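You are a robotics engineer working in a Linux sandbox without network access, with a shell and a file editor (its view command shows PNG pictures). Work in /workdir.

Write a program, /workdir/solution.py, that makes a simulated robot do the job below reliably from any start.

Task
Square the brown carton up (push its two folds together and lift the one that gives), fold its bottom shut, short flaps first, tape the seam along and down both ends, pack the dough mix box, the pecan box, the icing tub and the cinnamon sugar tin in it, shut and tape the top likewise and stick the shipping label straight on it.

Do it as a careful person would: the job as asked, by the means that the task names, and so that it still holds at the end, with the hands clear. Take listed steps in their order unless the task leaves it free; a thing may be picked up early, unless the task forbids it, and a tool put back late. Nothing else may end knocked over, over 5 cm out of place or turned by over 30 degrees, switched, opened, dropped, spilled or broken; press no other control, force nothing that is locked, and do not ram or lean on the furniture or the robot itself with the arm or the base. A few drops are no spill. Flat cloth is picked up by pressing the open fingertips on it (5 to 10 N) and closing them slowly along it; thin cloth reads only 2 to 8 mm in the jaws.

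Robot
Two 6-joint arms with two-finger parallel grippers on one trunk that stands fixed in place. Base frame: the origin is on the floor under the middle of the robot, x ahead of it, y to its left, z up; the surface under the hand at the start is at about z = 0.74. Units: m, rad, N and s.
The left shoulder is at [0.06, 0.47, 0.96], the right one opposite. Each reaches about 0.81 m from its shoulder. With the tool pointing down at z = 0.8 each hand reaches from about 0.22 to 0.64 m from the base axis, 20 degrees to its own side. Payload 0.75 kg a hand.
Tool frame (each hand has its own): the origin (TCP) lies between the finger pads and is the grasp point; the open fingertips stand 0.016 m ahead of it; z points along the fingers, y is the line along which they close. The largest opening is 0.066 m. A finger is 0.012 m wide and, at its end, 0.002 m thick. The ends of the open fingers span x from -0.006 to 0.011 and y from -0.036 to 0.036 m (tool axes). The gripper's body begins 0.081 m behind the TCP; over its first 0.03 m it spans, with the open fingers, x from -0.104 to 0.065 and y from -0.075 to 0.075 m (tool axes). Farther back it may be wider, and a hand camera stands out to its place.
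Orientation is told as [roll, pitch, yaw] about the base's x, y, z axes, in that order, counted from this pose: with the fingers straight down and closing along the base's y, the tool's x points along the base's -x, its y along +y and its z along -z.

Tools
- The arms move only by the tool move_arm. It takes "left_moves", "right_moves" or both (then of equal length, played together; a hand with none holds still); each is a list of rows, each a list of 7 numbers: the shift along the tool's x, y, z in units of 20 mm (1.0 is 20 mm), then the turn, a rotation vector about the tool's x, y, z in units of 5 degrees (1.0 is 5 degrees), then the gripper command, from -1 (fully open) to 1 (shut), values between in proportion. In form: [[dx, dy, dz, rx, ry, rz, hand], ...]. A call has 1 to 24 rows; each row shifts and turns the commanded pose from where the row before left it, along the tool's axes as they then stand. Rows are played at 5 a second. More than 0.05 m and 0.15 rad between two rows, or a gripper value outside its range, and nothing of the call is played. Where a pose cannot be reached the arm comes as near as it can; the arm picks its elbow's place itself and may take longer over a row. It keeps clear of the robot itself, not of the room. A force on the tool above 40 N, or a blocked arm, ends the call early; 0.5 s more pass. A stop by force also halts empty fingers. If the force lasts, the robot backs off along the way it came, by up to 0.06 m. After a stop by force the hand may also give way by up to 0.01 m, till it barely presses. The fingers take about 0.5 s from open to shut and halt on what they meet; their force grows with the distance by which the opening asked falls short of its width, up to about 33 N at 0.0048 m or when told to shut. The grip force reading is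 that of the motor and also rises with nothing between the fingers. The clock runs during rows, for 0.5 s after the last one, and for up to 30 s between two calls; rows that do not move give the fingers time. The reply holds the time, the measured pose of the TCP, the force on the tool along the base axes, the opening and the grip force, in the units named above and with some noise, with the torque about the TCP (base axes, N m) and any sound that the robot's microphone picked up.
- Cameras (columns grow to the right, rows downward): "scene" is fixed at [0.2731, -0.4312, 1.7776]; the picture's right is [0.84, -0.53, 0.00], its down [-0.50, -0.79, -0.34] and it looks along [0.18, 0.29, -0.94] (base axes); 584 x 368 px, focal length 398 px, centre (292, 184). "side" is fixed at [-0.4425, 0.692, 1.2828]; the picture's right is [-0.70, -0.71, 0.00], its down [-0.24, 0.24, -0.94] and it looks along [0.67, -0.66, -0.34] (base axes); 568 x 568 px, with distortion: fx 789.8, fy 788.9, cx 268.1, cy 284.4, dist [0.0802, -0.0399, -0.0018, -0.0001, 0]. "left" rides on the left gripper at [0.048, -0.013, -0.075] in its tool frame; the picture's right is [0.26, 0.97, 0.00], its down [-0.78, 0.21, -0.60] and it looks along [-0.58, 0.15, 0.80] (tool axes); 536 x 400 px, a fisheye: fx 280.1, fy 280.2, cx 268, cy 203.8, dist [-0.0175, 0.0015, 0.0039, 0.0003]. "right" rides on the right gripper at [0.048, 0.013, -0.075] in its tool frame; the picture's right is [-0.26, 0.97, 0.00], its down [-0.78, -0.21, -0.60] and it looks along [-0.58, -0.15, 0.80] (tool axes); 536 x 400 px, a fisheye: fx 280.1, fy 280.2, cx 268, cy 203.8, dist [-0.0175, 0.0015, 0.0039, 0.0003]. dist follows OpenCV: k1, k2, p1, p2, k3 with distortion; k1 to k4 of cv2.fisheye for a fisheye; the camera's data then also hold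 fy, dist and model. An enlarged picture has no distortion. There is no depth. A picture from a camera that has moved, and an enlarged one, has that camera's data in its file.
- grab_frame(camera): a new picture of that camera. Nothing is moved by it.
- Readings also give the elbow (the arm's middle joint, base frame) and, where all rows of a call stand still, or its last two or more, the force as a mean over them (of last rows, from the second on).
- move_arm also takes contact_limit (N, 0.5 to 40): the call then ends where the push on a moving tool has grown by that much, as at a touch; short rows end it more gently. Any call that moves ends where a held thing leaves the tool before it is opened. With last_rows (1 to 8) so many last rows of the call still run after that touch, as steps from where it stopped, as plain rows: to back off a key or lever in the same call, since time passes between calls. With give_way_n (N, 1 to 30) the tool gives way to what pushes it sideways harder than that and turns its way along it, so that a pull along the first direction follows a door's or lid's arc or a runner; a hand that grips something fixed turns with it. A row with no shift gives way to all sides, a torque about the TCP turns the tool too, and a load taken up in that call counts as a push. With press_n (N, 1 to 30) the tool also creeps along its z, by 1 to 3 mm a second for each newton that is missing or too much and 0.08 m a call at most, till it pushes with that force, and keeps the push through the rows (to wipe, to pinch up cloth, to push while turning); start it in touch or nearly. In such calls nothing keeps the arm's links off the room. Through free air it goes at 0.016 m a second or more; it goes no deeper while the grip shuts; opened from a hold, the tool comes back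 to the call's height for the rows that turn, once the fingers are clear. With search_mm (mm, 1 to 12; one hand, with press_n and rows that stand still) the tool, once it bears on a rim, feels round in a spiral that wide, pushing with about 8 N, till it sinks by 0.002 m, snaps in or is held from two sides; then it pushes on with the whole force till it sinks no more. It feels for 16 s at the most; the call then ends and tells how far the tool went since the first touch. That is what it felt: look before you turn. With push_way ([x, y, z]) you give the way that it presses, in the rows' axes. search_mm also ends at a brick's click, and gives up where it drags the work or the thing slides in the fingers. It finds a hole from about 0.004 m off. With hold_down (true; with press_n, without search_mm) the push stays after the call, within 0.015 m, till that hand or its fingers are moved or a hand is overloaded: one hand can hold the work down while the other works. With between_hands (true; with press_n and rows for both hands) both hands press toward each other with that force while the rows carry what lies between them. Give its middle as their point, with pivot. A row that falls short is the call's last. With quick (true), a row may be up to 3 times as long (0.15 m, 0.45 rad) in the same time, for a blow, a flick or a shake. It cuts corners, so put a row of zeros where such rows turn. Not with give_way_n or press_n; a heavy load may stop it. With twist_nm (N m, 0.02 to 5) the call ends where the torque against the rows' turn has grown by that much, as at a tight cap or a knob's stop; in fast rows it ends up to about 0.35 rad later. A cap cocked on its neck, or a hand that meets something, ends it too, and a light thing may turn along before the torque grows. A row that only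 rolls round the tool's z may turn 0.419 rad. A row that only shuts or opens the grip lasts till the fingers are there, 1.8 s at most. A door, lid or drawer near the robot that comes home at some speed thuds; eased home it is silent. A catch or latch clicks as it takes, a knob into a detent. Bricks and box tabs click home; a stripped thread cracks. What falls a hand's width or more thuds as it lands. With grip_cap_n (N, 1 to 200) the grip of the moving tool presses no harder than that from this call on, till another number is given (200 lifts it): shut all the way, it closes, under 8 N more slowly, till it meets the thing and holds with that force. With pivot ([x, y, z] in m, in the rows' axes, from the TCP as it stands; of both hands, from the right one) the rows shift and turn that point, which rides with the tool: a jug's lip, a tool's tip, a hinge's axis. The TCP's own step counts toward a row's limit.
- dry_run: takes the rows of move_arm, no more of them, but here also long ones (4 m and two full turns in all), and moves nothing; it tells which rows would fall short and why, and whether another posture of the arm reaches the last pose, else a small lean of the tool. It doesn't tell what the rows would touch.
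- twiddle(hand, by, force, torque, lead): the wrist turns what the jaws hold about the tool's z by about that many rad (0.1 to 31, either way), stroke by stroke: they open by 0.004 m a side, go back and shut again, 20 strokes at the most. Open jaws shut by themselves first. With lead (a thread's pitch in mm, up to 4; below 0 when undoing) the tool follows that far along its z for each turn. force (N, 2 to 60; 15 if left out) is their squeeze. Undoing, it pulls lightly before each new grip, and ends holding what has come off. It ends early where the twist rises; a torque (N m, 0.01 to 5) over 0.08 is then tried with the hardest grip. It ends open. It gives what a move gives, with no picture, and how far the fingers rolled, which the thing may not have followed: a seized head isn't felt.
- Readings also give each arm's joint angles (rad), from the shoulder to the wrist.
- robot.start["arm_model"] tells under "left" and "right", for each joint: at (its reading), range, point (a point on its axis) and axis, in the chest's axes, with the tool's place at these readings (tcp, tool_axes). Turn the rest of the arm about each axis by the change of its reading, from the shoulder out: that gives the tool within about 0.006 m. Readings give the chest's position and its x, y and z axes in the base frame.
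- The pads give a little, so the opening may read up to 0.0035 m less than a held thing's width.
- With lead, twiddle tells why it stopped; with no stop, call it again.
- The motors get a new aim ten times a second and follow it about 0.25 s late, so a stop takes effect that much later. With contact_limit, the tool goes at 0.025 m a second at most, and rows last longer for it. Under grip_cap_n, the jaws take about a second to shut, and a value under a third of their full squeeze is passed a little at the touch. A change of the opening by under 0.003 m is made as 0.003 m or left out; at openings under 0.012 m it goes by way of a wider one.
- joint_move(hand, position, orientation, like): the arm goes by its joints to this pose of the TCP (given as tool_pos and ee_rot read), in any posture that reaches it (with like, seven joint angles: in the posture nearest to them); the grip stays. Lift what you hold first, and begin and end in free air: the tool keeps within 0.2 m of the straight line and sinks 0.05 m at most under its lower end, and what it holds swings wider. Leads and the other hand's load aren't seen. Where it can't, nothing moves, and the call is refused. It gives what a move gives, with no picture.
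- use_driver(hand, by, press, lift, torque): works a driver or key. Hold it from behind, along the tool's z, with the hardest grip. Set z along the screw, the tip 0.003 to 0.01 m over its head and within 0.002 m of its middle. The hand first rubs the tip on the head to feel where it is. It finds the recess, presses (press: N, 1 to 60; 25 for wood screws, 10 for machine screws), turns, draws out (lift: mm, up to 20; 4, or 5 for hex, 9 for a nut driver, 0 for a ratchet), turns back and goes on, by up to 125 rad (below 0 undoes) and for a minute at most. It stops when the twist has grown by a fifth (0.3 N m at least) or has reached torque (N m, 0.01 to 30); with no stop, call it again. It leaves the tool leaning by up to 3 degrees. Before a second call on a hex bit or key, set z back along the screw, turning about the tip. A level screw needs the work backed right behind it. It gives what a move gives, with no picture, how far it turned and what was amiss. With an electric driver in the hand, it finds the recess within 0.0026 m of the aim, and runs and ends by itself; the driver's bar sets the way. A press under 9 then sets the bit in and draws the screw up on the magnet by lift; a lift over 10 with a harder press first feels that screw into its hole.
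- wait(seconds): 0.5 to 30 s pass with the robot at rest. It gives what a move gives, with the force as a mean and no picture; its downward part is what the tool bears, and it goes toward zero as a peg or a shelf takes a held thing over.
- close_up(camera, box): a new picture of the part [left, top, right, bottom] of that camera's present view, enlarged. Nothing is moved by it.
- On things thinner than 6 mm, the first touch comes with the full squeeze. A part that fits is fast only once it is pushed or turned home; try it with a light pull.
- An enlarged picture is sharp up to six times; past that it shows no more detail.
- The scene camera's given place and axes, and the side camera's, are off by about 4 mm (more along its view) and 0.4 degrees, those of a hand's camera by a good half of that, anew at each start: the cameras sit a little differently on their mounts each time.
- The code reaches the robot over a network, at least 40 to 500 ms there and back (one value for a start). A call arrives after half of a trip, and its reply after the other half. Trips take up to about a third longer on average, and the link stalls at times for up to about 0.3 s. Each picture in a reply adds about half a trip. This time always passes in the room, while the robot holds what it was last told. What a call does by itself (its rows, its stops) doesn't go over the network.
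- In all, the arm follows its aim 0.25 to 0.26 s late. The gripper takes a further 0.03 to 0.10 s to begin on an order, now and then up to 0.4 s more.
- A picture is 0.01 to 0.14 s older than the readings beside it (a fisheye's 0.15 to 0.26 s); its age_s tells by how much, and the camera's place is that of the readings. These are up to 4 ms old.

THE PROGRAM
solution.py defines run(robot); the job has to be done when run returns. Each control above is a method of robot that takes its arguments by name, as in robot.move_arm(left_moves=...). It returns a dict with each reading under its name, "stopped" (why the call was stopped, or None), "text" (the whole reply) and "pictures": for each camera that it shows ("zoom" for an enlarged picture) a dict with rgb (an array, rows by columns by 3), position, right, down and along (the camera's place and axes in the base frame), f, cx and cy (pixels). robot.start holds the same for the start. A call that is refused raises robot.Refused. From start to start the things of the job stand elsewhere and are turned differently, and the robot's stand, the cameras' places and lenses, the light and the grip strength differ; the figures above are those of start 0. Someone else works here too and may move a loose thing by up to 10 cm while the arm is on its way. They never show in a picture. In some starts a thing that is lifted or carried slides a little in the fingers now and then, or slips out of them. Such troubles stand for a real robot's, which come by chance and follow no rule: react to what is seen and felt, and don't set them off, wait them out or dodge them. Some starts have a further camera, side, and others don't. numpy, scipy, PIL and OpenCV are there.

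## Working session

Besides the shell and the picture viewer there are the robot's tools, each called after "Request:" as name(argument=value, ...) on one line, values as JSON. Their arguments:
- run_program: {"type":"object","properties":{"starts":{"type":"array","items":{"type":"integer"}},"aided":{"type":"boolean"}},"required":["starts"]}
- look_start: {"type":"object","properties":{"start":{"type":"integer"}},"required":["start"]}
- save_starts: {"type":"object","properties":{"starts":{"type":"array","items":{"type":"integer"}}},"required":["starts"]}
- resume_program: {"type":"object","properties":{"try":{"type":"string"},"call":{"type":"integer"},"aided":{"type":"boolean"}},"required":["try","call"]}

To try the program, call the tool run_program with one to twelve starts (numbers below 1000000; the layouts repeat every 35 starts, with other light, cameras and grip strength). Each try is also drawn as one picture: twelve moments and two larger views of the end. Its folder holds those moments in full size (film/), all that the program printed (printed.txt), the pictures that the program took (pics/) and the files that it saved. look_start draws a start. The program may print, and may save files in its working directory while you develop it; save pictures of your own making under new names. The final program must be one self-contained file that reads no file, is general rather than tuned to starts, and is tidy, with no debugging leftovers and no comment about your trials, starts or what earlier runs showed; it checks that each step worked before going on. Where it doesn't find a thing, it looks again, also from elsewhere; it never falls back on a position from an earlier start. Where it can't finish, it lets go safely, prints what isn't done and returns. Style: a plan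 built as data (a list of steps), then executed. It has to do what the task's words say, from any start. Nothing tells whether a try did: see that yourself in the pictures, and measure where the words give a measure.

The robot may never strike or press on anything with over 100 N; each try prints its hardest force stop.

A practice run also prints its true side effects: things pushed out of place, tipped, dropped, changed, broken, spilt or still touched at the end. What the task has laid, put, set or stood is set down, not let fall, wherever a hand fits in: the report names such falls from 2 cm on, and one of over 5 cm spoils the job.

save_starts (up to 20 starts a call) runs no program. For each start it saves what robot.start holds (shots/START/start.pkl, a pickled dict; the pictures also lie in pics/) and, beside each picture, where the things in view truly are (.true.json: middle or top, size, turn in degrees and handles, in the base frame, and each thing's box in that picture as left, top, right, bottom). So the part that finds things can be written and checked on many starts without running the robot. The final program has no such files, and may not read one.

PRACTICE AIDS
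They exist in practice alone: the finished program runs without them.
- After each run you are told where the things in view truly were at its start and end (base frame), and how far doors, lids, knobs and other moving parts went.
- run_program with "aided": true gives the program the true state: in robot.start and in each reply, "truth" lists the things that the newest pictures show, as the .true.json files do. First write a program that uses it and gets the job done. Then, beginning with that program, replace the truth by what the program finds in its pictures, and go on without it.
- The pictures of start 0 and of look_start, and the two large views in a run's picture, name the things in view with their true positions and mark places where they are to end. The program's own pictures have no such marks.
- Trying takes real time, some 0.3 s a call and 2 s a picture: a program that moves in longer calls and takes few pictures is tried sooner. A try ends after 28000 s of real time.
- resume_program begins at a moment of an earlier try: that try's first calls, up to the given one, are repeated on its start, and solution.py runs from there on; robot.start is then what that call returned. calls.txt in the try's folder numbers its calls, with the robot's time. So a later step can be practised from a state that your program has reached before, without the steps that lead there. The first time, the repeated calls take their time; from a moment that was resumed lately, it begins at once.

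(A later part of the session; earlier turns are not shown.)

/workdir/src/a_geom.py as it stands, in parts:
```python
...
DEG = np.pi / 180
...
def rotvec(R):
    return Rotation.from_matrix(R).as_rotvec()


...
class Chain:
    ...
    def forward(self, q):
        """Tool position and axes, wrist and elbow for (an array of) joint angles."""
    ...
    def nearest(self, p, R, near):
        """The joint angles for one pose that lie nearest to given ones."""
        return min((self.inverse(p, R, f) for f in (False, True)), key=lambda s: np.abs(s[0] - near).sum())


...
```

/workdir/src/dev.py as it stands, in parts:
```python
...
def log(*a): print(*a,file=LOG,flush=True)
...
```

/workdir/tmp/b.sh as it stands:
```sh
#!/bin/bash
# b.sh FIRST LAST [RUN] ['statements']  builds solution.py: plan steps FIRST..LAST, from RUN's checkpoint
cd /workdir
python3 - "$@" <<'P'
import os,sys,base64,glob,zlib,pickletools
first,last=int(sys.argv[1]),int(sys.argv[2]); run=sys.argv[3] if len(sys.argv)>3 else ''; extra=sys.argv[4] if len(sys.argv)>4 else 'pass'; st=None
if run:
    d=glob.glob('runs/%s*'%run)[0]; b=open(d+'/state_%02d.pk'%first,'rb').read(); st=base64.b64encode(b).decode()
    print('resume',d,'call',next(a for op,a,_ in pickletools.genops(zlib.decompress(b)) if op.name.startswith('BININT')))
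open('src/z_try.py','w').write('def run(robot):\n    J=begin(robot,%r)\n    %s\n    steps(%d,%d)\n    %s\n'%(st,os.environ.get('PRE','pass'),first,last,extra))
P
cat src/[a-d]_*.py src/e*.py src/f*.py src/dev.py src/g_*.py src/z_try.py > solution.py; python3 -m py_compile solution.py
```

```bash
cd /workdir && cat src/e3_eyes.py src/dev.py
```

```text
BOARD, DECK = TABLE + 0.005, 0.833
LENS, GAZE = vec(0.048, 0, -0.075), vec(-0.27, 0, 0.96)
SURVEY_SPOTS = (0.43, -0.3), (0.43, 0.12), (0.75, -0.1)


class Thing:
    """A rigid thing: its size, where it may be, the blocks that fill it, and the colours and blocks that it is known by."""

    def __init__(self, name, size, colours, grounds, blocks=None, shown=None, signs=(), headings=(-30, 0, 30)):
        self.name, self.size, self.colours, self.grounds = name, vec(*size), colours, grounds
        self.signs, self.headings = signs, headings
        self.round = size[0] == size[1]
        self.blocks = blocks or [Block(size[2] / 2 * UP, size, drum=self.round)]
        self.shown = shown or self.blocks


class Good(Thing):
    """A thing to be packed, with its weight, its waiting place on the robot's deck and its berth in the carton."""

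    def __init__(self, name, size, colour, weight, waiting, berth, shown=None):
        grounds = (BOARD, ((0.2, 0.6), (-0.1, 0.48))), (DECK, ((-0.12, 0.17), (-0.2, 0.2)))
        super().__init__(name, size, (colour,), grounds, shown=shown, headings=(0,) if size[0] == size[1] else (-60, 0, 60))
        self.weight, self.waiting, self.berth = weight, vec(*waiting, DECK), berth


GOODS = (Good('dough mix box', (0.11, 0.052, 0.068), 'yellow', 2, (0.09, -0.06), (-0.045, -0.037)),
         Good('pecan box', (0.09, 0.046, 0.052), 'green', 1, (-0.04, 0.06), (0.05, 0.04)),
         Good('icing tub', (0.054, 0.054, 0.058), 'blue', 1, (0.09, 0.06), (0.058, -0.037),
              [Block(0.054 * UP, (0.055, 0.055, 0.008), drum=True)]),
         Good('cinnamon sugar tin', (0.046, 0.046, 0.07), 'red', 1, (-0.04, -0.06), (-0.055, 0.04)))
FLAT = Thing('carton', (0.281, 0.41, 0.012), ('card',), [(TABLE, ((0.25, 0.65), (-0.5, 0.05)))],
             [Block(0.006 * UP, (0.281, 0.402, 0.011)), Block(0.006 * UP, (WALL, 0.411, 0.011))])
FEEDER = Thing('label feeder', (0.118, 0.12, 0.075), ('black',), [(TABLE, ((0.42, 0.75), (-0.12, 0.35)))],
               [Block(0.0375 * UP, (0.118, 0.12, 0.075)), Block((-0.026, 0, 0.075), (0.114, 0.076, 0))], signs=(1, -1))
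GUN_BLOCKS = [Block((0.0365, 0.008, 0.029), (0.11, 0.11, 0.05), drum=True), Block((-0.087, -0.017, 0.029), (0.132, 0.02, 0.034)),
              Block((0.125, -0.04, 0.029), (0.07, 0.05, 0.058))]
GUN = Thing('tape gun', (0.31, 0.13, 0.058), ('orange', 'red'), [(TABLE, ((0.3, 0.7), (-0.85, -0.3)))], GUN_BLOCKS, GUN_BLOCKS[:2])


def around(point, radius):
    return [(value - radius, value + radius) for value in point[:2]]


def locate(thing, views, level, region):
    """The foot and the heading of a thing on a level within x and y limits, or None where the pictures don't show it."""
    rough = spot(views, thing.colours, level + 0.8 * thing.size[2], 0.58 * thing.size[:2].min(), 0.032 * (-1 in thing.signs), region)
    reach = np.linalg.norm(thing.size)
    crops = [Crop(view, evidence(view, thing.colours), rough, 0.8 * reach) for view in views]
    steps = 0.08 * reach, 0.08 * reach, 10 * (not thing.round)
    x, seen, gainsaid, _ = fit(crops, laid(thing.shown, level), [(*rough[:2], a) for a in thing.headings], steps, thing.signs)
    if seen < 0.6 or gainsaid > 0.25: log('  ', thing.name, x, '%.2f %.2f' % (seen, gainsaid))
    return (vec(*x[:2], level), x[2]) if seen > 0.3 and gainsaid < 0.42 else None


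def fit_sleeve(crops, prior):
    def sleeve(x, y, facing, angle):
        return Sleeve((x, y), facing, np.clip(angle, 1, 140), prior.beyond)

    guesses = [(*prior.at(along)[:2], prior.facing, angle) for along in (0, -0.06, 0.06) for angle in (90, 45, 5)]
    x, *shares = fit(crops, lambda *x: [wall.corners() for wall in sleeve(*x).walls()], guesses, (0.02, 0.02, 8, 10))
    return sleeve(*x), *shares


def fit_carton(crops, prior):
    def carton(x, y, facing, *angles):
        return Carton((x, y, prior.c[2]), facing, np.clip(angles, -90, 95))

    def shape(shear, *numbers):
        box = carton(*numbers)
        skew = np.eye(3) + np.tan(shear * DEG) * np.outer(box.v, box.u)
        return [(block.corners() - box.c) @ skew + box.c for block in box.walls() + box.flaps()]

    guesses = [(0, *prior.c[:2], prior.facing + turned, *prior.angles.values()) for turned in (0, -20, 20)]
    guesses.append((0, *prior.c[:2], prior.facing, 30, 30, 30, 30))
    x, *shares = fit(crops, shape, guesses, (4, 0.02, 0.02, 8, 16, 16, 16, 16), pull=vec(8, 0, 0, 0, 8, 8, 8, 8))
    return carton(*x[1:]), *shares


class Eyes:
    """Finds the things of the job, and keeps the arms' picture of the room up to date."""

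    def __init__(self, arms):
        self.arms, self.room, self.cameras = arms, arms.room, Cameras(arms)
        self.places, self.edge = {}, None

    def park(self, *hands):
        for hand in hands:
            self.arms.travel(hand, PARK)

    def survey(self):
        """Look at the table from several postures, learn how far hands and cameras are from their readings, and take stock."""
        arms, cameras = self.arms, self.cameras
        self.room['unknown'] = [Block((0.45, 0, 0.79), (0.7, 1.6, 0.12)), Block((0.8, 0, 0.95), (0.36, 1.6, 0.6))]
        self.park(*arms.hands)
        shots = [cameras.shoot('scene', vec(x, y, TABLE), 0.2) for x, y in SURVEY_SPOTS]
        for hand in arms.hands:
            for q in SURVEY:
                arms.travel(hand, q)
                shots.append(cameras.shoot(hand.name))
            self.park(hand)
        shots.append(cameras.shoot('right'))
        self.shots = shots
        if not cameras.calibrate(shots):
            raise Unfinished('the pictures do not agree with each other')
        views = [cameras.develop(shot) for shot in shots]
        grid, pale = votes(views, ('pale', 'card'), TABLE, ((0.15, 0.45), (-0.6, 0.4)))
        self.edge = grid[0, 3 + np.argmax(pale.mean(0)[6:] - pale.mean(0)[:-6]), 0]
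        self.furnish()
        for thing in (FLAT, GUN, FEEDER, *GOODS):
            self.find(thing, arms.right if thing in (FLAT, GUN) else arms.left, *thing.grounds, views=views)
        del self.room['unknown']

    def furnish(self):
        """Put the table into the room, and keep the arms from its far part, where the leaflet stands."""
        self.room['table'] = [Block((self.edge + 0.5, 0, TABLE - 0.1), (1.02, 3, 0.2))]
        self.room['leaflet'] = [Block((self.edge + 0.62, 0, 0.85), (0.4, 1.6, 0.9), turn(vec(0, 1, 0), 20))]

    def peek(self, hand, point, distance, sides):
        """A picture of a point by a hand's camera, from the first of some sides that the arm can look from."""
        def path(side, lean, more):
            R = frame(leaning(heading(side), lean), x=heading(side))
            return [holding(point, R, OPEN, offset=LENS + (distance + more) * GAZE)]

        self.arms.enter(self.arms.choose(hand, path, choices(sides, (35, 50, 20, 65), (0, 0.05, -0.05)), gap=0.04))
        return self.cameras.look(hand.name)

    def find(self, thing, hand, *grounds, views=None):
        """Locate a thing on the first of some grounds that shows it; where none does, a hand looks from elsewhere."""
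        for side in (None, 180, 180 - 50 * hand.side, 180 + 50 * hand.side):
            for level, region in grounds:
                middle, radius = vec(*np.mean(region, axis=1), level), np.ptp(region, axis=1).max() / 2 + thing.size.max() / 2
                try:
                    near = self.cameras.look(hand.name) if side is None and not views else side and self.peek(
                        hand, middle, 0.32, (side, side + 25, side - 25, 90 * hand.side))
                except Unfinished:
                    continue
                found = locate(thing, [near, self.cameras.look('scene', middle, radius)] if near else views, level, region)
                if found:
                    return self.note(thing, *found)
        raise Unfinished('the %s is not to be seen' % thing.name)

    def note(self, thing, foot, facing):
        self.places[thing.name] = foot, facing
        self.room[thing.name] = [block.moved(foot, facing) for block in thing.blocks]
        return foot, facing

    def again(self, thing, hand):
        """Locate a thing where it was last seen, or else anywhere that it may have got to."""
        foot = self.places[thing.name][0]
        return self.find(thing, hand, (foot[2], around(foot, 0.12)), *thing.grounds)

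    def watch(self, point, radius, free):
        """Pictures of a point from above and by both hands; those that are free look from their own sides."""
        self.park(*free)
        views = [self.cameras.look('scene', point, radius)]
        for hand in self.arms.hands:
            if hand in free and not len(hand.load):
                views.append(self.peek(hand, point, 0.46, hand.side * vec(130, 115, 145)))
            elif np.linalg.norm(hand.p + hand.R @ LENS - point) > 0.24 and not len(hand.load):
                views.append(self.cameras.look(hand.name))
        crops = [Crop(view, evidence(view, ('card', 'orange')), point, 1.1 * radius) for view in views]
        for crop in crops:
            crop.values[(crop.ground[..., 1] > 0.2) & (crop.values > 0)] = 0
        return crops, views

    def carton(self, free, *priors):
        """The carton seen anew, lying or standing, as the one of some earlier states that suits the pictures best."""
        crops, views = self.watch(np.mean([prior.middle() for prior in priors], axis=0), max(prior.RADIUS for prior in priors), free)
        fits = [(fit_sleeve if isinstance(prior, Sleeve) else fit_carton)(crops, prior) for prior in priors]
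        found, seen, gainsaid, missed = min(fits, key=lambda result: 2 * result[2] + result[3])
        for f in fits: keep(type(f[0]).__name__, views, np.r_[f[0].c[:2], f[0].facing, f[0].angle if isinstance(f[0], Sleeve) else list(f[0].angles.values())], *f[1:])
        if any(not hand.weight for hand in free) and (seen < 0.4 or gainsaid > 0.12 or missed > 0.36):
            raise Unfinished('the carton is not to be seen as it should be')
        return found

    def taped(self, box):
        """Whether tape lies all along the seam."""
        view = self.cameras.look('scene', box.c, 0.17)
        grid = np.array([[box.at(along, across, 0.004) for across in np.linspace(-0.01, 0.01, 9)] for along in np.linspace(-0.11, 0.11, 23)])
        orange = cv2.remap(view.masks['orange'].astype(np.float32), view.project(grid).astype(np.float32), None, cv2.INTER_LINEAR)
        log('   seam', ''.join('%d' % (9 * v) for v in orange.mean(1)))
        return np.mean(orange.mean(1) > 0.5) > 0.9

    def label(self, edge, facing, droop):
        """The middle of the label's near end and its heading, as it lies on the carton or droops over it; None if it isn't there."""
        def shape(x, y, facing, droop):
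            ahead, aside = heading(facing), 0.039 * heading(facing + 90)
            bends = np.cumsum([vec(x, y, edge[2])] + [0.0385 * leaning(-ahead, 90 - part * droop) for part in (0.75, 1, 1.1)], axis=0)
            return [np.array([a - aside, a + aside, b - aside, b + aside]) for a, b in zip(bends, bends[1:])]

        middle = np.concatenate(shape(*edge[:2], facing, droop)).mean(0)
        view = self.cameras.look('scene', middle, 0.15)
        white = view.masks['pale'].astype(np.float32) - (view.masks['card'] | view.masks['orange'])
        x, seen, gainsaid, _ = fit([Crop(view, white, middle, 0.1)], shape, [(*edge[:2], facing, droop)], (0.008, 0.008, 6, droop / 5))
        keep('label', [view], x, seen, gainsaid)
        return (vec(*x[:2], edge[2]), x[2]) if seen > 0.5 and gainsaid < 0.1 else None


np.set_printoptions(precision=4, suppress=True, linewidth=200)
LOG=open('log.txt','a'); J=None; CAM='side'
def log(*a): print(*a,file=LOG,flush=True)
def truth(r,name):
    for t in r.get('truth',[]):
        if t['name']==name: return t
def brief(T):
    o=[]
    for t in T:
        n=t['name']
        if n=='brown carton': o.append('BOX%.0f,%.0f,%.0f/y%.0f/t%s'%(*np.array(t['centre'])*1000,t['yaw'],t['tilt']))
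        elif 'now' in t and (abs(t['now'])>2.5 and 'back wall' not in n and 'right wall' not in n): o.append(''.join(w[0] if w!='back' else 'K' for w in n.split()[2:]).replace('f','F',1).replace('bF','b').replace('tF','t').replace('bf','b').replace('tf','t')+'%.0f'%t['now'])
        elif n in [g.name for g in GOODS] and isinstance(J.box,Carton) and t['centre'][0]>0.2: o.append('%s%.0f,%.0f,%.0f/%s'%(n[:3],*((np.array(t['centre'])-J.box.c)@J.box.R*1000),t['tilt']))
        elif n=='shipping label' and (len(J.left.load) and not J.left.weight or abs(t['centre'][2]-0.815)>0.002): o.append('LAB%.0f,%.0f,%.0f/y%.0f/t%s'%(*np.array(t['centre'])*1000,t['yaw'],t['tilt']))
        elif n=='label feeder': o.append('FEED%.0f,%.0f/y%.0f'%(*np.array(t['centre'][:2])*1000,t['yaw']))
        elif "gun" in n and isinstance(J.box,Carton) and (t['tilt'] or len(J.right.load)): o.append('GUN%.0f,%.0f,%.0f/t%s'%(*((np.array(t['centre'])-J.box.c)@J.box.R*1000),t['tilt']))
    return ' '.join(sorted(o))
def short(o): return '('+','.join(short(x) if isinstance(x,tuple) else 'S%.0f,%.0f,%.0f'%(*(x.c-J.box.c)[:2]*1000,x.facing-J.box.facing) if isinstance(x,Sleeve) else '%g'%round(float(x),3) for x in o)+')'
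def note(tag,*ways):
    log(tag,' | '.join('%s %s m%.2f'%(w.hand.name[0],short(w.option),w.merit) for w in ways))
def see(tag,cam='side',P=None,half=0.24):
    A=J.arms; T=[]
    if cam:
        if cam=='side' and not has_side(): cam='scene'
        V=VIEWS.get(cam) or VIEWS.setdefault(cam,look(cam)); P=vec(0.4,-0.17,0.92) if P is None else P
        h=half*V.f[0]/np.linalg.norm(P-V.p); c=V.project(P); H,W=V.rgb.shape[:2]; h=min(h,H/2-1); c=np.clip(c,h,vec(W,H)-h)
        T=A.robot.close_up(camera=cam,box=[float(x) for x in (*(c-h),*(c+h))]).get('truth',[])
    else: T=A.reply.get('truth',[])
    s=f"{tag} #{CALLS[0]} "
    for h in A.hands:
        t=str(np.round((h.p-h.goal.p)*1000).astype(int))
        if h.side>0 and np.linalg.norm(h.p-PREV[0])<0.001: continue
        if h.side>0: PREV[0]=h.p
        if np.abs(h.q-PARK).max()>0.1: s+=f"|{h.name[0]} e{np.round((h.p-h.goal.p)*1000).astype(int)} F{np.round(h.force).astype(int)} w{h.width*1000:.1f} "
    b=brief(T).split(); new=[x for x in b if x not in LAST]; LAST[:]=b or LAST
    log(s,A.heard.replace('heard: ','*'),' '.join(new)); A.heard=''
FEEL=[]; PREV=[0]; VIEWS={}; CALLS=[0]; LAST=[]
TRUE={}
class Counted:
    def __init__(s,r): s.r=r; s.start=r.start; s.Refused=r.Refused
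    def __getattr__(s,n):
        def f(**k):
            r=getattr(s.r,n)(**k); CALLS[0]+=1
            TRUE.update({t['name']:dict(t,call=CALLS[0]) for t in r.get('truth',[])}); return r
        return f
import pickle,io,zlib,base64,traceback
def freeze(o):
    class P(pickle.Pickler):
        def persistent_id(s,x):
            if isinstance(x,Counted): return 'ROBOT'
            if isinstance(x,type) and globals().get(x.__name__) is x and x is not Rotation: return x.__name__
    f=io.BytesIO(); P(f).dump(o); return zlib.compress(f.getvalue(),3)
def thaw(b,robot=None):
    class U(pickle.Unpickler):
        def persistent_load(s,n): return robot if n=='ROBOT' else globals()[n]
    return U(io.BytesIO(zlib.decompress(b))).load()
def keep(tag,views,x,*rest):
    log('  ',tag,np.round(x,3),np.round(rest,2),'|',' '.join(w for w in brief([t for t in TRUE.values() if t['call']>CALLS[0]-25]).split() if w[:3] in ('BOX','LAB') or w[:2] in ('lw','Ft','Kt','Fb','Kb') and w[2:]!='90'))
    bare=[copy.copy(v) for v in views]
    for v in bare: v.masks=None
    open('view_%04d_%s.pk'%(CALLS[0],tag),'wb').write(freeze(dict(views=bare,x=x,true={n:t for n,t in TRUE.items() if t['call']>CALLS[0]-25},box=J.box)))
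def checkpoint(k):
    E=J.eyes; shots=vars(E).pop('shots',None)
    if shots: dump('cal',errors=E.cameras.errors,shots=shots); showcal(E)
    E.cameras.scene.rgb=E.cameras.scene.rgb*0; r=J.arms.reply; J.arms.reply=None
    open('state_%02d.pk'%k,'wb').write(freeze((CALLS[0],J))); J.arms.reply=r
def begin(robot,state=None):
    global J
    if state: CALLS[0],J=thaw(base64.b64decode(state),Counted(robot)); J.arms.reply=robot.start; [vars(J).setdefault(k,v) for k,v in dict(expected=[],seen=False,holding_shut=False,grasps={}).items()]
    else: J=Job(Counted(robot))
    return J
ATT=[4]
def failed(e):
    print(CALLS[0],e)
    tb=traceback.extract_tb(e.__traceback__)[1:]
    log('UNF #%d'%CALLS[0],str(e).replace('a move was stopped: stopped in ','')[:90],'@',' '.join('%s:%d'%(f.name,f.lineno) for f in tb)); see('failed')
def steps(first,last):
    for k in range(first,min(last+1,len(PLAN))):
        name,*actions=PLAN[k]; log('==',k,name,'#%d'%CALLS[0])
        if J.carry_out(actions): log('GAVE UP',name); return
        checkpoint(k+1)
def resync(robot,calls):
    J.arms.take(robot.start); CALLS[0]=calls
    for h in J.arms.hands: h.halted()
def why(A,hand,make,options,touch=(),ignore=(),width=0.0,gap=0.02):
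    out=[]
    for o in options:
        P=make(*o[1:]); w=np.maximum(width,[0.033*(1-p.grip) for p in P])
        for fl in (0,1):
            q,room=hand.chain.inverse(np.array([p.p for p in P]),np.array([p.R for p in P]),fl)
            g=A.gaps(hand,q,w,touch,ignore); j=np.abs(np.diff(q,axis=0)).max(initial=0)
            names=[n for n in A.room if n not in ignore and A.gaps(hand,q,w,touch,[m for m in A.room if m!=n]).min()<0.003]
            sc=min((room.min()-0.07)/0.2,(np.abs(q[:,4]).min()-0.2)/0.2,g.min()/gap,(1-j)*3)
            out.append((sc,'%s fl%d room %.2f@%d q5 %.0f@%d jump %.2f gap %.0f@%d %s q%s'%(o[1:],fl,room.min(),room.argmin(),np.abs(q[:,4]).min()/DEG,np.abs(q[:,4]).argmin(),j,g.min()*1000,g.argmin(),names,np.round(q[room.argmin()]/DEG).astype(int))))
    for s in sorted(out,reverse=True)[:4]: log('   ',s[1])
_choose=Mover.choose
def choose(A,hand,make,options,**k):
    try: return _choose(A,hand,make,options,**k)
    except Unfinished: why(A,hand,make,options,**k); raise
Mover.choose=choose
def look(c): return View(J.arms.robot.grab_frame(camera=c)['pictures'][c])
def has_side():
    if 'side' not in VIEWS:
        try: VIEWS['side']=look('side')
        except J.arms.robot.Refused: VIEWS['side']=None
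    return VIEWS['side'] is not None
def gun_rel(tag):
    h=J.right; see(tag,P=h.p,half=0.2); r=J.arms.robot.grab_frame(camera='right'); g=truth(r,'red tape gun')
    if g: log('   gun',g['yaw'],g['tilt'],'in tool',np.round((np.array(g['centre'])-h.p)@h.R*1000),'slant',round(np.arccos(-h.R[2,2])/DEG),'w',h.width)
def tell(tag,cam=None,half=0.13):
    A=J.arms; h=J.right; B=J.box; P=h.p+h.R@h.point
    T=A.reply.get('truth',[])
    if cam:
        V=VIEWS.get(cam) or VIEWS.setdefault(cam,look(cam)); c=V.project(P+0.03*UP); k=half*V.f[0]/np.linalg.norm(P-V.p); H,W=V.rgb.shape[:2]; c=np.clip(c,k,vec(W,H)-k)
        T=A.robot.close_up(camera=cam,box=[float(x) for x in (*(c-k),*(c+k))]).get('truth',[])
    b=brief(T).split(); new=[x for x in b if x not in LAST]; LAST[:]=b or LAST
    log('%s #%d vuz%s lag%s w%.1f'%(tag,CALLS[0],np.round((P-B.c)@B.R*1000).astype(int),np.round(h.lag()@B.R*1000).astype(int),h.width*1000),A.heard.replace('heard: ','*'),' '.join(new)); A.heard=''

import pickle
def dump(name,**k):
    def plain(o):
        if isinstance(o,View): return dict(vars(o),VIEW=1)
        if isinstance(o,(list,tuple)): return [plain(x) for x in o]
        if isinstance(o,dict): return {a:plain(b) for a,b in o.items()}
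        return o
    pickle.dump(plain(k),open(name+'.pkl','wb'))
def showcal(E):
    log(' cal',*['%s %s'%(n[0],np.round(e[:6]/DEG,1)) for n,e in E.cameras.errors.items() if n!='scene'],'edge %.3f'%E.edge)
def unplain(o):
    if isinstance(o,dict) and 'VIEW' in o: V=View.__new__(View); vars(V).update(o); return V
    if isinstance(o,list): return [unplain(x) for x in o]
    if isinstance(o,dict): return {a:unplain(b) for a,b in o.items()}
    return o
FINE=[]
_play=Arms.play
def fine_play(A,paths,**o):
    if not any(a<=CALLS[0]<b for a,b,_ in FINE): return _play(A,paths,**o)
    n=FINE[0][2]
    for k in range(0,len(next(iter(paths.values()))),n):
        r=_play(A,{h:P[k:k+n] for h,P in paths.items()},**o); PREV[0]=0; see(' ',None)
        if r: log(r[:90]); return r
Arms.play=fine_play
def walls():
    B=J.box; E=J.eyes; E.park(*J.arms.hands)
    for h in J.arms.hands:
        out=h.side*B.u; P=B.c+out*HALF_LONG-0.03*UP
        def path(side,lean,more):
            R=frame(leaning(heading(side),lean),x=heading(side)); return [holding(P,R,OPEN,offset=LENS+(0.25+more)*GAZE)]
        b=bearing(out)
        try: J.arms.enter(J.arms.choose(h,path,choices((b,b-25,b+25,b-45,b+45),(70,55,40),(0,0.05,-0.05)),gap=0.03)); J.arms.robot.grab_frame(camera=h.name)
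        except Unfinished as e: log('no view',h.name)
```

```bash
cd /workdir && sed -n 1,60p src/a_geom.py && cat tmp/off.py && cat tmp/multi.sh && tmp/b.sh 6 6 113_start103
```

```text
import copy
import itertools

import numpy as np
import cv2
from scipy.spatial.transform import Rotation
from scipy.spatial.distance import cdist

DEG = np.pi / 180
UP = np.array([0.0, 0.0, 1.0])
JOINTS = [0, 1, 3, 4, 5, 6]
TOOL_DOWN = np.diag([-1.0, 1.0, -1.0])


def vec(*a):
    return np.array(a, float)


def unit(v):
    v = np.asarray(v, float)
    return v / np.linalg.norm(v)


def turn(axis, degrees):
    return Rotation.from_rotvec(unit(axis) * degrees * DEG).as_matrix()


def rotvec(R):
    return Rotation.from_matrix(R).as_rotvec()


def rotmat(v):
    return Rotation.from_rotvec(v).as_matrix()


def frame(z, y=None, x=None):
    """Tool axes with the fingers along z, and y (or x) as near the given direction as may be."""
    z = unit(z)
    if y is not None:
        y = unit(y - z * np.dot(y, z))
        x = np.cross(y, z)
    else:
        x = unit(x - z * np.dot(x, z))
        y = np.cross(z, x)
    return np.column_stack([x, y, z])


def heading(degrees):
    return vec(np.cos(degrees * DEG), np.sin(degrees * DEG), 0)


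def bearing(v):
    return np.arctan2(v[1], v[0]) / DEG


def leaning(toward, degrees):
    """The direction of fingers that point down while the wrist leans toward a side."""
    return -UP * np.cos(degrees * DEG) - toward * np.sin(degrees * DEG)


# offline kinematic run over layouts:  [S='[..]'] [V=1] python3 tmp/off.py 'statements'   (J has the layout's inventory)
import sys,pickle,os,time
os.chdir('/workdir/tmp'); open('log.txt','w').close()
exec(open('../solution.py').read())
VERB=int(os.environ.get('V',0)); OUT=[]
def log(*a):
    if VERB: print(*a)
    elif a and str(a[0]).startswith('   ') and os.environ.get('WHY'): OUT.append('\n'+' '.join(map(str,a)))
def see(*a,**k): pass
tell=see
if os.environ.get("GOAL"): log=lambda *a: OUT.append(" ".join(map(str,a))) if "goal" in str(a[0]) else None
def note(tag,*ways): OUT.append(tag+' '+','.join('%s%.1f'%(short(w.option),w.merit) for w in ways))
APART=[9,'']
def put(h,pose,q):
    h.goal,h.goal_q,h.p,h.R,h.q=pose,q,pose.p,pose.R,q; h.width=max(0,(1-pose.grip)*0.033)
def play(A,paths,**o):
    for k in range(len(next(iter(paths.values())))):
        for h,P in paths.items():
            q,room=h.chain.nearest(P[k].p,P[k].R,h.q)
            if room<0.02 or abs(q[4])<0.12 or np.abs(q-h.q).max()>0.7: OUT.append('!%s room%.2f q%s'%(h.name[0],room,np.round(q/DEG).astype(int)))
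            put(h,P[k],q)
        (a,ra),(b,rb)=(balls(h,h.q,h.width) for h in A.hands)
        d=(np.linalg.norm(a[:,None]-b,axis=-1)-ra[:,None]-rb).min()
        if d<APART[0]: APART[:]=d,' '.join('%s:%d'%(f.name,f.lineno) for f in traceback.extract_stack()[2:5])
def jump(A,h,q):
    p,R,_,_=h.chain.forward(q); put(h,Pose(p,R,h.goal.grip),q); return True
def feel(A,h,w,m,*a,**k):
    A.go(h,h.goal.but(w*m*0.42)); return m*0.42
Arms.play=play; Arms.jump=jump; Arms.take=lambda A,r:None; Arms.wait=lambda *a:None; Arms.feel=feel
class Rb:
    start=pickle.load(open('../shots/24/start.pkl','rb'))
    def wait(**k): pass
Cameras.look=lambda *a,**k:None
def watch(E,point,radius,free):
    E.park(*free)
    for h in free: E.peek(h,point,0.46,h.side*vec(130,115,145))
Eyes.watch=watch; Job.check_grip=lambda *a:None
def carton(E,free,*priors): E.watch(priors[0].middle(),0.3,free); return copy.copy(priors[0])
Eyes.carton=carton; Eyes.taped=lambda *a:True; Eyes.label=lambda E,e,f,d:(e,f)
def find(E,thing,*a,**k): return E.note(thing,*E.places[thing.name])
Eyes.find=find
def squared():
    J.unfold(); J.box.angle=92; J.park(*J.arms.hands); J.room['carton']=J.box.walls(); OUT.clear(); APART[:]=9,''
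def stood(h=0.937,a=(0,0,0,0),d=(0,0,0)): J.model(Carton(vec(*J.place,h)+(*d[:2],0),FACING+d[2],a))
INV=pickle.load(open('inv.pkl','rb'))
for s in eval(os.environ.get('S','range(35)')):
    OUT.clear(); APART[:]=9,''; t=time.time(); J=Job(Rb); E=J.eyes; E.places=dict(INV[s]); E.edge=max(E.places.pop('edge'),E.places['carton'][0][0]-0.21)
    E.places.setdefault('tape gun',None); E.places['tape gun']=E.places['tape gun'] or (vec(0.5,-0.7,TABLE),0)
    E.furnish(); J.park(*J.arms.hands)
    for th in (FLAT,GUN,FEEDER,*GOODS): E.find(th)
    foot,facing=E.places['carton']; J.box=Sleeve(foot+0.085*heading(facing+90),facing,2); J.place=max(0.39,J.box.c[0]-0.08),-0.175
    if not os.environ.get('GOODS'):
        for g in GOODS: E.note(g,g.waiting,60)
    try: exec(sys.argv[1])
    except Unfinished as e: OUT.append('UNF '+str(e))
    print(s,' '.join(OUT)[:int(os.environ.get('W',300))],'|%.0f %s %.0fs'%(APART[0]*1000,APART[1],time.time()-t))
#!/bin/bash
# multi.sh RUN [from-step] : logs of all starts of a run, from a step on (mishaps of earlier steps are kept)
cd /workdir; date +%T
for d in runs/$1_*; do echo "#### $d"; awk -v f=${2:-0} '/^== /{on=($2>=f)} on||/UNF|GAVE|failed/' $d/log.txt | sed 's/  */ /g; s/\[ /[/g' | cut -c1-${W:-170} | grep -v "${X:-^$}" | tail -${N:-60}; grep -A12 Traceback $d/printed.txt | tail -5; done
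resume runs/113_start103 call 245
```

Request:
resume_program(try="113_start103", call=245, aided=true)

```text
start 103: the program ran to its end; ended at 398 s after 35 calls; force stops 0; side effects: kit mix is still touched; kit pecans is still touched; kit icing is still touched; kit sugar is still touched; picture: runs/118_start103/film.png
truly, at the start (base frame, m): dough mix box middle [0.347, 0.237, 0.779], turned 13.0 degrees; brown carton inside top [0.41, -0.135, 0.828], turned -90.0 degrees; pecan box middle [0.456, 0.163, 0.771], turned 13.0 degrees; icing tub middle [0.338, 0.144, 0.774], turned 10.0 degrees; cinnamon sugar tin middle [0.46, 0.257, 0.78], turned 10.0 degrees; shipping label middle [0.564, 0.11, 0.815], turned -90.0 degrees; brown carton left bottom flap middle [0.365, -0.1, 0.749], turned to 0.0 degrees (shut 90.0, open 0.0); brown carton front bottom flap middle [0.361, -0.135, 0.742], turned to 0.0 degrees (shut 90.0, open 0.0); brown carton left wall middle [0.46, -0.1, 0.749], turned to 2.0 degrees (shut 90.0, open 0.0); packing board middle [0.397, 0.199, 0.742], turned 10.0 degrees; brown carton back bottom flap middle [0.361, -0.305, 0.752], turned to 0.0 degrees (shut 90.0, open 0.0); brown carton right bottom flap middle [0.365, -0.34, 0.745], turned to -0.0 degrees (shut 90.0, open 0.0); brown carton back wall middle [0.46, -0.305, 0.752], turned to 178.0 degrees (shut 90.0, open 0.0); brown carton left top flap middle [0.555, -0.1, 0.749], turned to 0.0 degrees (shut 90.0, open 0.0); brown carton front top flap middle [0.559, -0.135, 0.742], turned to 0.0 degrees (shut 90.0, open 0.0); brown carton right wall middle [0.46, -0.34, 0.745], turned to 2.0 degrees (shut 90.0, open 0.0)
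truly, at the end (base frame, m): brown carton middle [0.329, -0.234, 0.881], turned -44.0 degrees; dough mix box middle [0.086, -0.061, 0.867], turned -60.0 degrees; brown carton inside top [0.389, -0.171, 0.931], turned -44.0 degrees; pecan box middle [-0.042, 0.058, 0.859], turned -89.0 degrees; icing tub middle [0.083, 0.061, 0.862], turned -50.0 degrees; cinnamon sugar tin middle [-0.044, -0.06, 0.868], turned -110.0 degrees; shipping label middle [0.564, 0.11, 0.815], turned -90.0 degrees; brown carton left bottom flap middle [0.302, -0.088, 0.976], turned to -0.0 degrees (shut 90.0, open 0.0); brown carton front bottom flap middle [0.329, -0.234, 0.98], turned to 0.1 degrees (shut 90.0, open 0.0); brown carton left wall middle [0.302, -0.088, 0.881], turned to 88.9 degrees (shut 90.0, open 0.0); brown carton back bottom flap middle [0.451, -0.11, 0.98], turned to 0.1 degrees (shut 90.0, open 0.0); brown carton right bottom flap middle [0.478, -0.256, 0.976], turned to 0.0 degrees (shut 90.0, open 0.0); brown carton back wall middle [0.451, -0.11, 0.881], turned to 91.1 degrees (shut 90.0, open 0.0); brown carton left top flap middle [0.302, -0.088, 0.787], turned to -0.0 degrees (shut 90.0, open 0.0); brown carton right wall middle [0.478, -0.256, 0.881], turned to 88.9 degrees (shut 90.0, open 0.0); brown carton front top flap middle [0.329, -0.234, 0.783], turned to 0.4 degrees (shut 90.0, open 0.0)
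truly, parts that move: brown carton left bottom flap turns from 90 (shut) to 0 (open) degrees: 0 at the start, 0 to 0 on the way, -0 at the end; brown carton front bottom flap turns from 90 (shut) to 0 (open) degrees: 0 at the start, 0 to 0.1 on the way, 0.1 at the end; brown carton left wall turns from 90 (shut) to 0 (open) degrees: 2 at the start, 2 to 90.7 on the way, 88.9 at the end; brown carton back bottom flap turns from 90 (shut) to 0 (open) degrees: 0 at the start, -16.7 to 5.4 on the way, 0.1 at the end; brown carton right bottom flap turns from 90 (shut) to 0 (open) degrees: -0 at the start, -0 to -0 on the way, 0 at the end; brown carton back wall turns from 90 (shut) to 0 (open) degrees: 178 at the start, 89.3 to 178 on the way, 91.1 at the end; brown carton left top flap turns from 90 (shut) to 0 (open) degrees: 0 at the start, 0 to 0 on the way, -0 at the end; brown carton front top flap turns from 90 (shut) to 0 (open) degrees: 0 at the start, 0 to 0.4 on the way, 0.4 at the end
```

```bash
cd /workdir && sed -n 60,180p src/a_geom.py
```

```text
def choices(*axes):
    """All combinations of values, each led by its cost; an axis lists its values in the order of preference."""
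    return [(0.06 * sum(picks), *(axis[k] for axis, k in zip(axes, picks)))
            for picks in itertools.product(*(range(len(axis)) for axis in axes))]


class Chain:
    """Closed-form kinematics of one arm, with its sizes taken from the robot's arm model."""

    def __init__(self, model, chest):
        at, limits = np.array(model['at'])[JOINTS], np.array(model['range'])[JOINTS]
        points, axes = np.array(model['point'])[JOINTS] + chest, np.array(model['axis'])[JOINTS]
        self.shoulder, elbow, wrist = points[1], points[2], points[4]
        self.upper = np.linalg.norm(elbow - self.shoulder)
        self.fore = np.linalg.norm(wrist - elbow)
        self.palm = np.linalg.norm(np.array(model['tcp']) + chest - wrist)
        self.crook = np.arccos((elbow - self.shoulder)[2] / self.upper) * np.sign(
            np.dot(elbow - self.shoulder, np.cross(axes[1], UP))) - at[1]
        self.sign = np.sign(vec(axes[0][2], 1, 1, np.dot(axes[3], wrist - elbow), 1,
                                np.dot(axes[5], model['tool_axes'][2])))
        self.low, self.high = limits.T
        self.offset = np.zeros(6)

    def shifted(self, offset):
        """The same arm with joints that truly stand so far from their readings."""
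        chain = copy.copy(self)
        chain.offset = offset
        return chain

    def forward(self, q):
        """Tool position and axes, wrist and elbow for (an array of) joint angles."""
        a = (q + self.offset) * self.sign

        def link(pitch):
            return np.stack([np.cos(a[..., 0]) * np.sin(pitch), np.sin(a[..., 0]) * np.sin(pitch), np.cos(pitch)], -1)

        elbow = self.shoulder + self.upper * link(a[..., 1] + self.crook)
        wrist = elbow + self.fore * link(a[..., 1] + a[..., 2])
        R = (Rotation.from_euler('ZY', np.stack([a[..., 0], a[..., 1] + a[..., 2]], -1))
             * Rotation.from_euler('ZYZ', a[..., 3:])).as_matrix()
        return wrist + self.palm * R[..., 2], R, wrist, elbow

    def inverse(self, p, R, flipped=False):
        """Joint angles for (arrays of) poses, and the room they leave to the ends of the reach and the joints."""
        p, R = np.asarray(p, float), np.asarray(R, float)
        w = p - self.palm * R[..., 2] - self.shoulder
        out, span = np.hypot(w[..., 0], w[..., 1]), np.linalg.norm(w, axis=-1)
        knee = np.arccos(np.clip((span ** 2 - self.upper ** 2 - self.fore ** 2) / (2 * self.upper * self.fore), -1, 1))
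        lean = np.arctan2(out, w[..., 2]) - np.arctan2(self.fore * np.sin(knee), self.upper + self.fore * np.cos(knee))
        head = np.arctan2(w[..., 1], w[..., 0])
        M = np.swapaxes(Rotation.from_euler('ZY', np.stack([head, lean + knee], -1)).as_matrix(), -1, -2) @ R
        s = -1.0 if flipped else 1.0
        q = self.sign * np.stack([head, lean - self.crook, knee + self.crook,
                                  np.arctan2(s * M[..., 1, 2], s * M[..., 0, 2]),
                                  s * np.arccos(np.clip(M[..., 2, 2], -1, 1)),
                                  np.arctan2(s * M[..., 2, 1], -s * M[..., 2, 0])], -1) - self.offset
        room = np.minimum(q - self.low, self.high - q).min(-1)
        return q, np.minimum(room, 15 * (self.upper + self.fore - span))

    def torques(self, q, force, point):
        """The joint torques that exert a force at a point given in the tool's frame."""
        p, R, _, _ = self.forward(q + 1e-5 * np.eye(7, 6, -1))
        work = (p + R @ point) @ force
        return (work[1:] - work[0]) / 1e-5

    def nearest(self, p, R, near):
        """The joint angles for one pose that lie nearest to given ones."""
        return min((self.inverse(p, R, f) for f in (False, True)), key=lambda s: np.abs(s[0] - near).sum())


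class View:
    """A picture with its camera."""

    def __init__(self, pic):
        self.rgb = np.asarray(pic['rgb'], np.uint8) if 'rgb' in pic else None
        self.p = np.array(pic['position'], float)
        u, _, vt = np.linalg.svd(np.column_stack([pic['right'], pic['down'], pic['along']]))
        self.R = u @ vt
        self.f = vec(pic['f'], pic.get('fy', pic['f']))
        self.c = vec(pic['cx'], pic['cy'])
        self.fish = pic.get('model') == 'fisheye'
        self.k = np.array(pic.get('dist', [0] * 5), float)

    def placed(self, p, R):
        view = copy.copy(self)
        view.p, view.R = p, R
        return view

    def bend(self, a):
        k = self.k
        return a * (1 + k[0] * a ** 2 + k[1] * a ** 4 + k[2] * a ** 6 + k[3] * a ** 8)

    def project(self, P):
        c = (np.asarray(P, float) - self.p) @ self.R
        if self.fish:
            r = np.hypot(c[..., 0], c[..., 1]) + 1e-12
            xy = c[..., :2] * (self.bend(np.minimum(np.arctan2(r, c[..., 2]), 1.7)) / r)[..., None]
        else:
            xy = c[..., :2] / np.maximum(c[..., 2:], 1e-6)
            r2 = (xy ** 2).sum(-1, keepdims=True)
            xy = xy * (1 + self.k[0] * r2 + self.k[1] * r2 ** 2)
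        return xy * self.f + self.c - 0.5

    def ray(self, uv):
        xy = (np.asarray(uv, float) + 0.5 - self.c) / self.f
        r = np.linalg.norm(xy, axis=-1, keepdims=True) + 1e-12
        a = r.copy()
        if self.fish:
            for _ in range(5):
                a = a * r / self.bend(a)
            c = np.concatenate([xy / r * np.sin(a), np.cos(a)], -1)
        else:
            for _ in range(5):
                a = r / (1 + self.k[0] * a ** 2 + self.k[1] * a ** 4)
            c = np.concatenate([xy / r * a, np.ones_like(a)], -1)
        return (c / np.linalg.norm(c, axis=-1, keepdims=True)) @ self.R.T

    def on_level(self, uv, z):
        d = self.ray(uv)
        return self.p + d * ((z - self.p[2]) / d[..., 2:])
```

```bash
cd /workdir && tmp/b.sh 5 5 113_start101
```

```text
resume runs/113_start101 call 179
```

Request:
resume_program(try="113_start101", call=179, aided=true)

```text
start 101: the program ran to its end; ended at 399 s after 156 calls; force stops 0; side effects: kit carton is still touched; kit carton back is still touched; kit mix is still touched; kit pecans is still touched; kit icing is still touched; kit sugar is still touched; picture: runs/119_start101/film.png
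truly, at the start (base frame, m): brown carton middle [0.495, -0.218, 0.742], turned -68.0 degrees; dough mix box middle [0.374, 0.091, 0.779], turned 109.0 degrees; brown carton inside top [0.449, -0.236, 0.828], turned -68.0 degrees; pecan box middle [0.436, 0.207, 0.771], turned 109.0 degrees; icing tub middle [0.468, 0.092, 0.774], turned 106.0 degrees; cinnamon sugar tin middle [0.342, 0.201, 0.78], turned 106.0 degrees; shipping label middle [0.581, 0.023, 0.815], turned -86.0 degrees; packing board middle [0.406, 0.145, 0.742], turned 106.0 degrees; brown carton left bottom flap middle [0.394, -0.22, 0.749], turned to 0.0 degrees (shut 90.0, open 0.0); brown carton front bottom flap middle [0.403, -0.254, 0.742], turned to 0.0 degrees (shut 90.0, open 0.0); brown carton left wall middle [0.482, -0.185, 0.749], turned to 2.0 degrees (shut 90.0, open 0.0); brown carton back bottom flap middle [0.466, -0.412, 0.752], turned to 0.0 degrees (shut 90.0, open 0.0); label feeder middle [0.607, 0.025, 0.777], turned -86.0 degrees; brown carton left top flap middle [0.57, -0.15, 0.749], turned to 0.0 degrees (shut 90.0, open 0.0); brown carton front top flap middle [0.587, -0.181, 0.742], turned to 0.0 degrees (shut 90.0, open 0.0); brown carton back wall middle [0.558, -0.376, 0.752], turned to 178.0 degrees (shut 90.0, open 0.0)
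truly, at the end (base frame, m): brown carton middle [0.497, -0.227, 0.742], turned -67.0 degrees; dough mix box middle [0.086, -0.058, 0.867], turned 61.0 degrees; brown carton inside top [0.451, -0.246, 0.828], turned -67.0 degrees; pecan box middle [-0.046, 0.058, 0.859], turned 1.0 degrees; icing tub middle [0.083, 0.06, 0.862], turned 46.0 degrees; shipping label middle [0.581, 0.023, 0.815], turned -86.0 degrees; brown carton right wall middle [0.577, -0.416, 0.746], turned to 3.0 degrees (shut 90.0, open 0.0); brown carton left wall middle [0.483, -0.195, 0.75], turned to 3.0 degrees (shut 90.0, open 0.0); brown carton back wall middle [0.563, -0.383, 0.755], turned to 177.0 degrees (shut 90.0, open 0.0); brown carton right bottom flap middle [0.489, -0.453, 0.746], turned to 0.0 degrees (shut 90.0, open 0.0); brown carton left bottom flap middle [0.395, -0.232, 0.75], turned to 0.0 degrees (shut 90.0, open 0.0); brown carton back bottom flap middle [0.472, -0.422, 0.755], turned to 0.0 degrees (shut 90.0, open 0.0); brown carton right top flap middle [0.664, -0.378, 0.746], turned to 0.0 degrees (shut 90.0, open 0.0); brown carton left top flap middle [0.57, -0.157, 0.75], turned to 0.0 degrees (shut 90.0, open 0.0); red tape gun middle [0.508, -0.616, 0.769], turned 23.0 degrees; brown carton front bottom flap middle [0.406, -0.266, 0.742], turned to 0.0 degrees (shut 90.0, open 0.0)
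truly, parts that move: brown carton left bottom flap turns from 90 (shut) to 0 (open) degrees: 0 at the start, 0 to 0 on the way, 0 at the end; brown carton front bottom flap turns from 90 (shut) to 0 (open) degrees: 0 at the start, 0 to 0 on the way, 0 at the end; brown carton left wall turns from 90 (shut) to 0 (open) degrees: 2 at the start, 2 to 3.3 on the way, 3 at the end; brown carton back bottom flap turns from 90 (shut) to 0 (open) degrees: 0 at the start, 0 to 0 on the way, 0 at the end; brown carton left top flap turns from 90 (shut) to 0 (open) degrees: 0 at the start, 0 to 0 on the way, 0 at the end; brown carton front top flap turns from 90 (shut) to 0 (open) degrees: 0 at the start, 0 to 0 on the way, 0 at the end; brown carton back wall turns from 90 (shut) to 0 (open) degrees: 178 at the start, 176.7 to 178 on the way, 177 at the end; brown carton right bottom flap turns from 90 (shut) to 0 (open) degrees: -0 at the start, -0 to -0 on the way, 0 at the end
216 a move was stopped: stopped in row 9 (right hand): the arm was blocked (hand on something outside); the commanded pose is now the measured one
259 a move was stopped: stopped in row 10 (right hand): the arm was blocked (hand on something outside); the commanded pose is now the measured one
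297 a move was stopped: stopped in row 9 (right hand): the arm was blocked (hand on something outside); the commanded pose is now the measured one
334 a move was stopped: stopped in row 9 (right hand): the arm was blocked (hand on something outside); the commanded pose is now the measured one
```

```bash
cd /workdir && N=40 tmp/multi.sh 119 5; sed -n 195,220p runs/119_start101/calls.txt | cut -c1-260
```

```text
22:34:33
#### runs/119_start101
== 5 square the carton #179
 Sleeve [0.499 -0.223 21.78 1. ] [0.96 0.02 0.16] | BOX495,-218,742/y-68/t0
approach l (-0.025,S0,-0,0,(0,0.062),55,0) m0.91 | r (-0.025,S0,-0,0,(0,0.062),5) m1.21
 Sleeve [0.499 -0.225 21.78 2.5 ] [0.94 0.01 0.09] | BOX495,-218,742/y-68/t0
UNF #216 row 9 (right hand): the arm was blocked (hand on something outside); the commanded pose is @ unfold:1301 move:1188
failed #218 |l e[0 0 0] F[2 -3 0] w66.0 |r e[0 0 0] F[2 -1 0] w66.0 BOX495,-220,742/y-68/t0 lw3
 Sleeve [0.5 -0.224 21.3 1.8 ] [0.96 0.02 0.16] | BOX495,-220,742/y-68/t0
approach l (-0.025,S-0,-0,0,(0,0.059),55,0) m0.93 | r (-0.025,S-0,-0,0,(0,0.059),5) m1.35
 Sleeve [0.497 -0.227 22.34 2.4 ] [0.95 0.01 0.09] | BOX495,-220,742/y-68/t0
UNF #259 row 10 (right hand): the arm was blocked (hand on something outside); the commanded pose i @ unfold:1301 move:1188
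failed #260 |l e[0 0 0] F[2 -3 -1] w66.0 |r e[0 0 0] F[3 1 0] w66.0 BOX495,-221,742/y-68/t0
 Sleeve [0.501 -0.227 21.78 1. ] [0.96 0.02 0.17] | BOX495,-222,742/y-68/t0
approach l (-0.025,S0,-0,0,(0,0.058),55,0) m0.91 | r (-0.025,S0,-0,0,(0,0.058),5) m0.92
 Sleeve [0.5 -0.23 21.78 2.5 ] [0.94 0.01 0.09] | BOX495,-222,742/y-68/t0
UNF #297 row 9 (right hand): the arm was blocked (hand on something outside); the commanded pose is @ unfold:1301 move:1188
failed #298 |l e[0 0 0] F[2 -2 -2] w66.0 |r e[0 0 0] F[1 0 0] w66.0 BOX496,-224,742/y-67/t0
 Sleeve [0.502 -0.229 21.78 1. ] [0.97 0.02 0.16] | BOX496,-225,742/y-67/t0
approach l (-0.025,S0,-0,0,(0,0.055),55,0) m0.91 | r (-0.025,S0,-0,0,(0,0.055),5) m0.87
 Sleeve [0.499 -0.232 22.5 2.8 ] [0.94 0.01 0.09] | BOX496,-225,742/y-67/t0
UNF #334 row 9 (right hand): the arm was blocked (hand on something outside); the commanded pose is @ unfold:1301 move:1188
failed #335 |l e[0 0 0] F[4 -3 -1] w66.0 |r e[0 0 0] F[2 0 -1] w66.0 BOX497,-227,742/y-67/t0 lw3
GAVE UP square the carton
195 241.2 s joint_move
196 241.2 s close_up
197 242.3 s wait
198 242.4 s grab_frame
199 243.5 s wait
200 243.5 s grab_frame
201 245.7 s move_arm
202 246.4 s move_arm
203 247.3 s move_arm
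204 248.0 s move_arm
205 248.8 s move_arm
206 249.6 s move_arm
207 250.5 s move_arm
208 251.3 s move_arm
209 252.0 s move_arm
210 252.8 s move_arm
211 253.5 s move_arm
212 254.5 s move_arm
213 255.2 s move_arm
214 256.0 s move_arm
215 256.8 s move_arm
216 259.6 s move_arm
217 259.6 s grab_frame
218 259.7 s close_up
219 260.7 s move_arm
220 263.2 s move_arm
```

```bash
cd /workdir && cat >> src/dev.py <<'E'
def gives():
    A=J.arms; s=''
    for h in A.hands:
        p,R=h.nominal.forward(h.q)[:2]; qa=h.nominal.nearest(h.aim_p,h.aim_R,h.q)[0]
        s+=' %s d%.0f r%.1f dq%s push%.0f'%(h.name[0],np.linalg.norm(h.aim_p-p)*1000,np.linalg.norm(rotvec(R.T@h.aim_R))/DEG,np.round((qa-h.q)/DEG,1),np.linalg.norm(h.goal.push))
    log(s)
E
sed -i "s/PREV\[0\]=0; see(' ',None)/PREV[0]=0; see(' ',None); gives()/" src/dev.py
PRE='ATTEMPTS=1; globals().update(locals()); FINE.append((215,240,1))' tmp/b.sh 5 5 113_start101
```

```text
resume runs/113_start101 call 179
```

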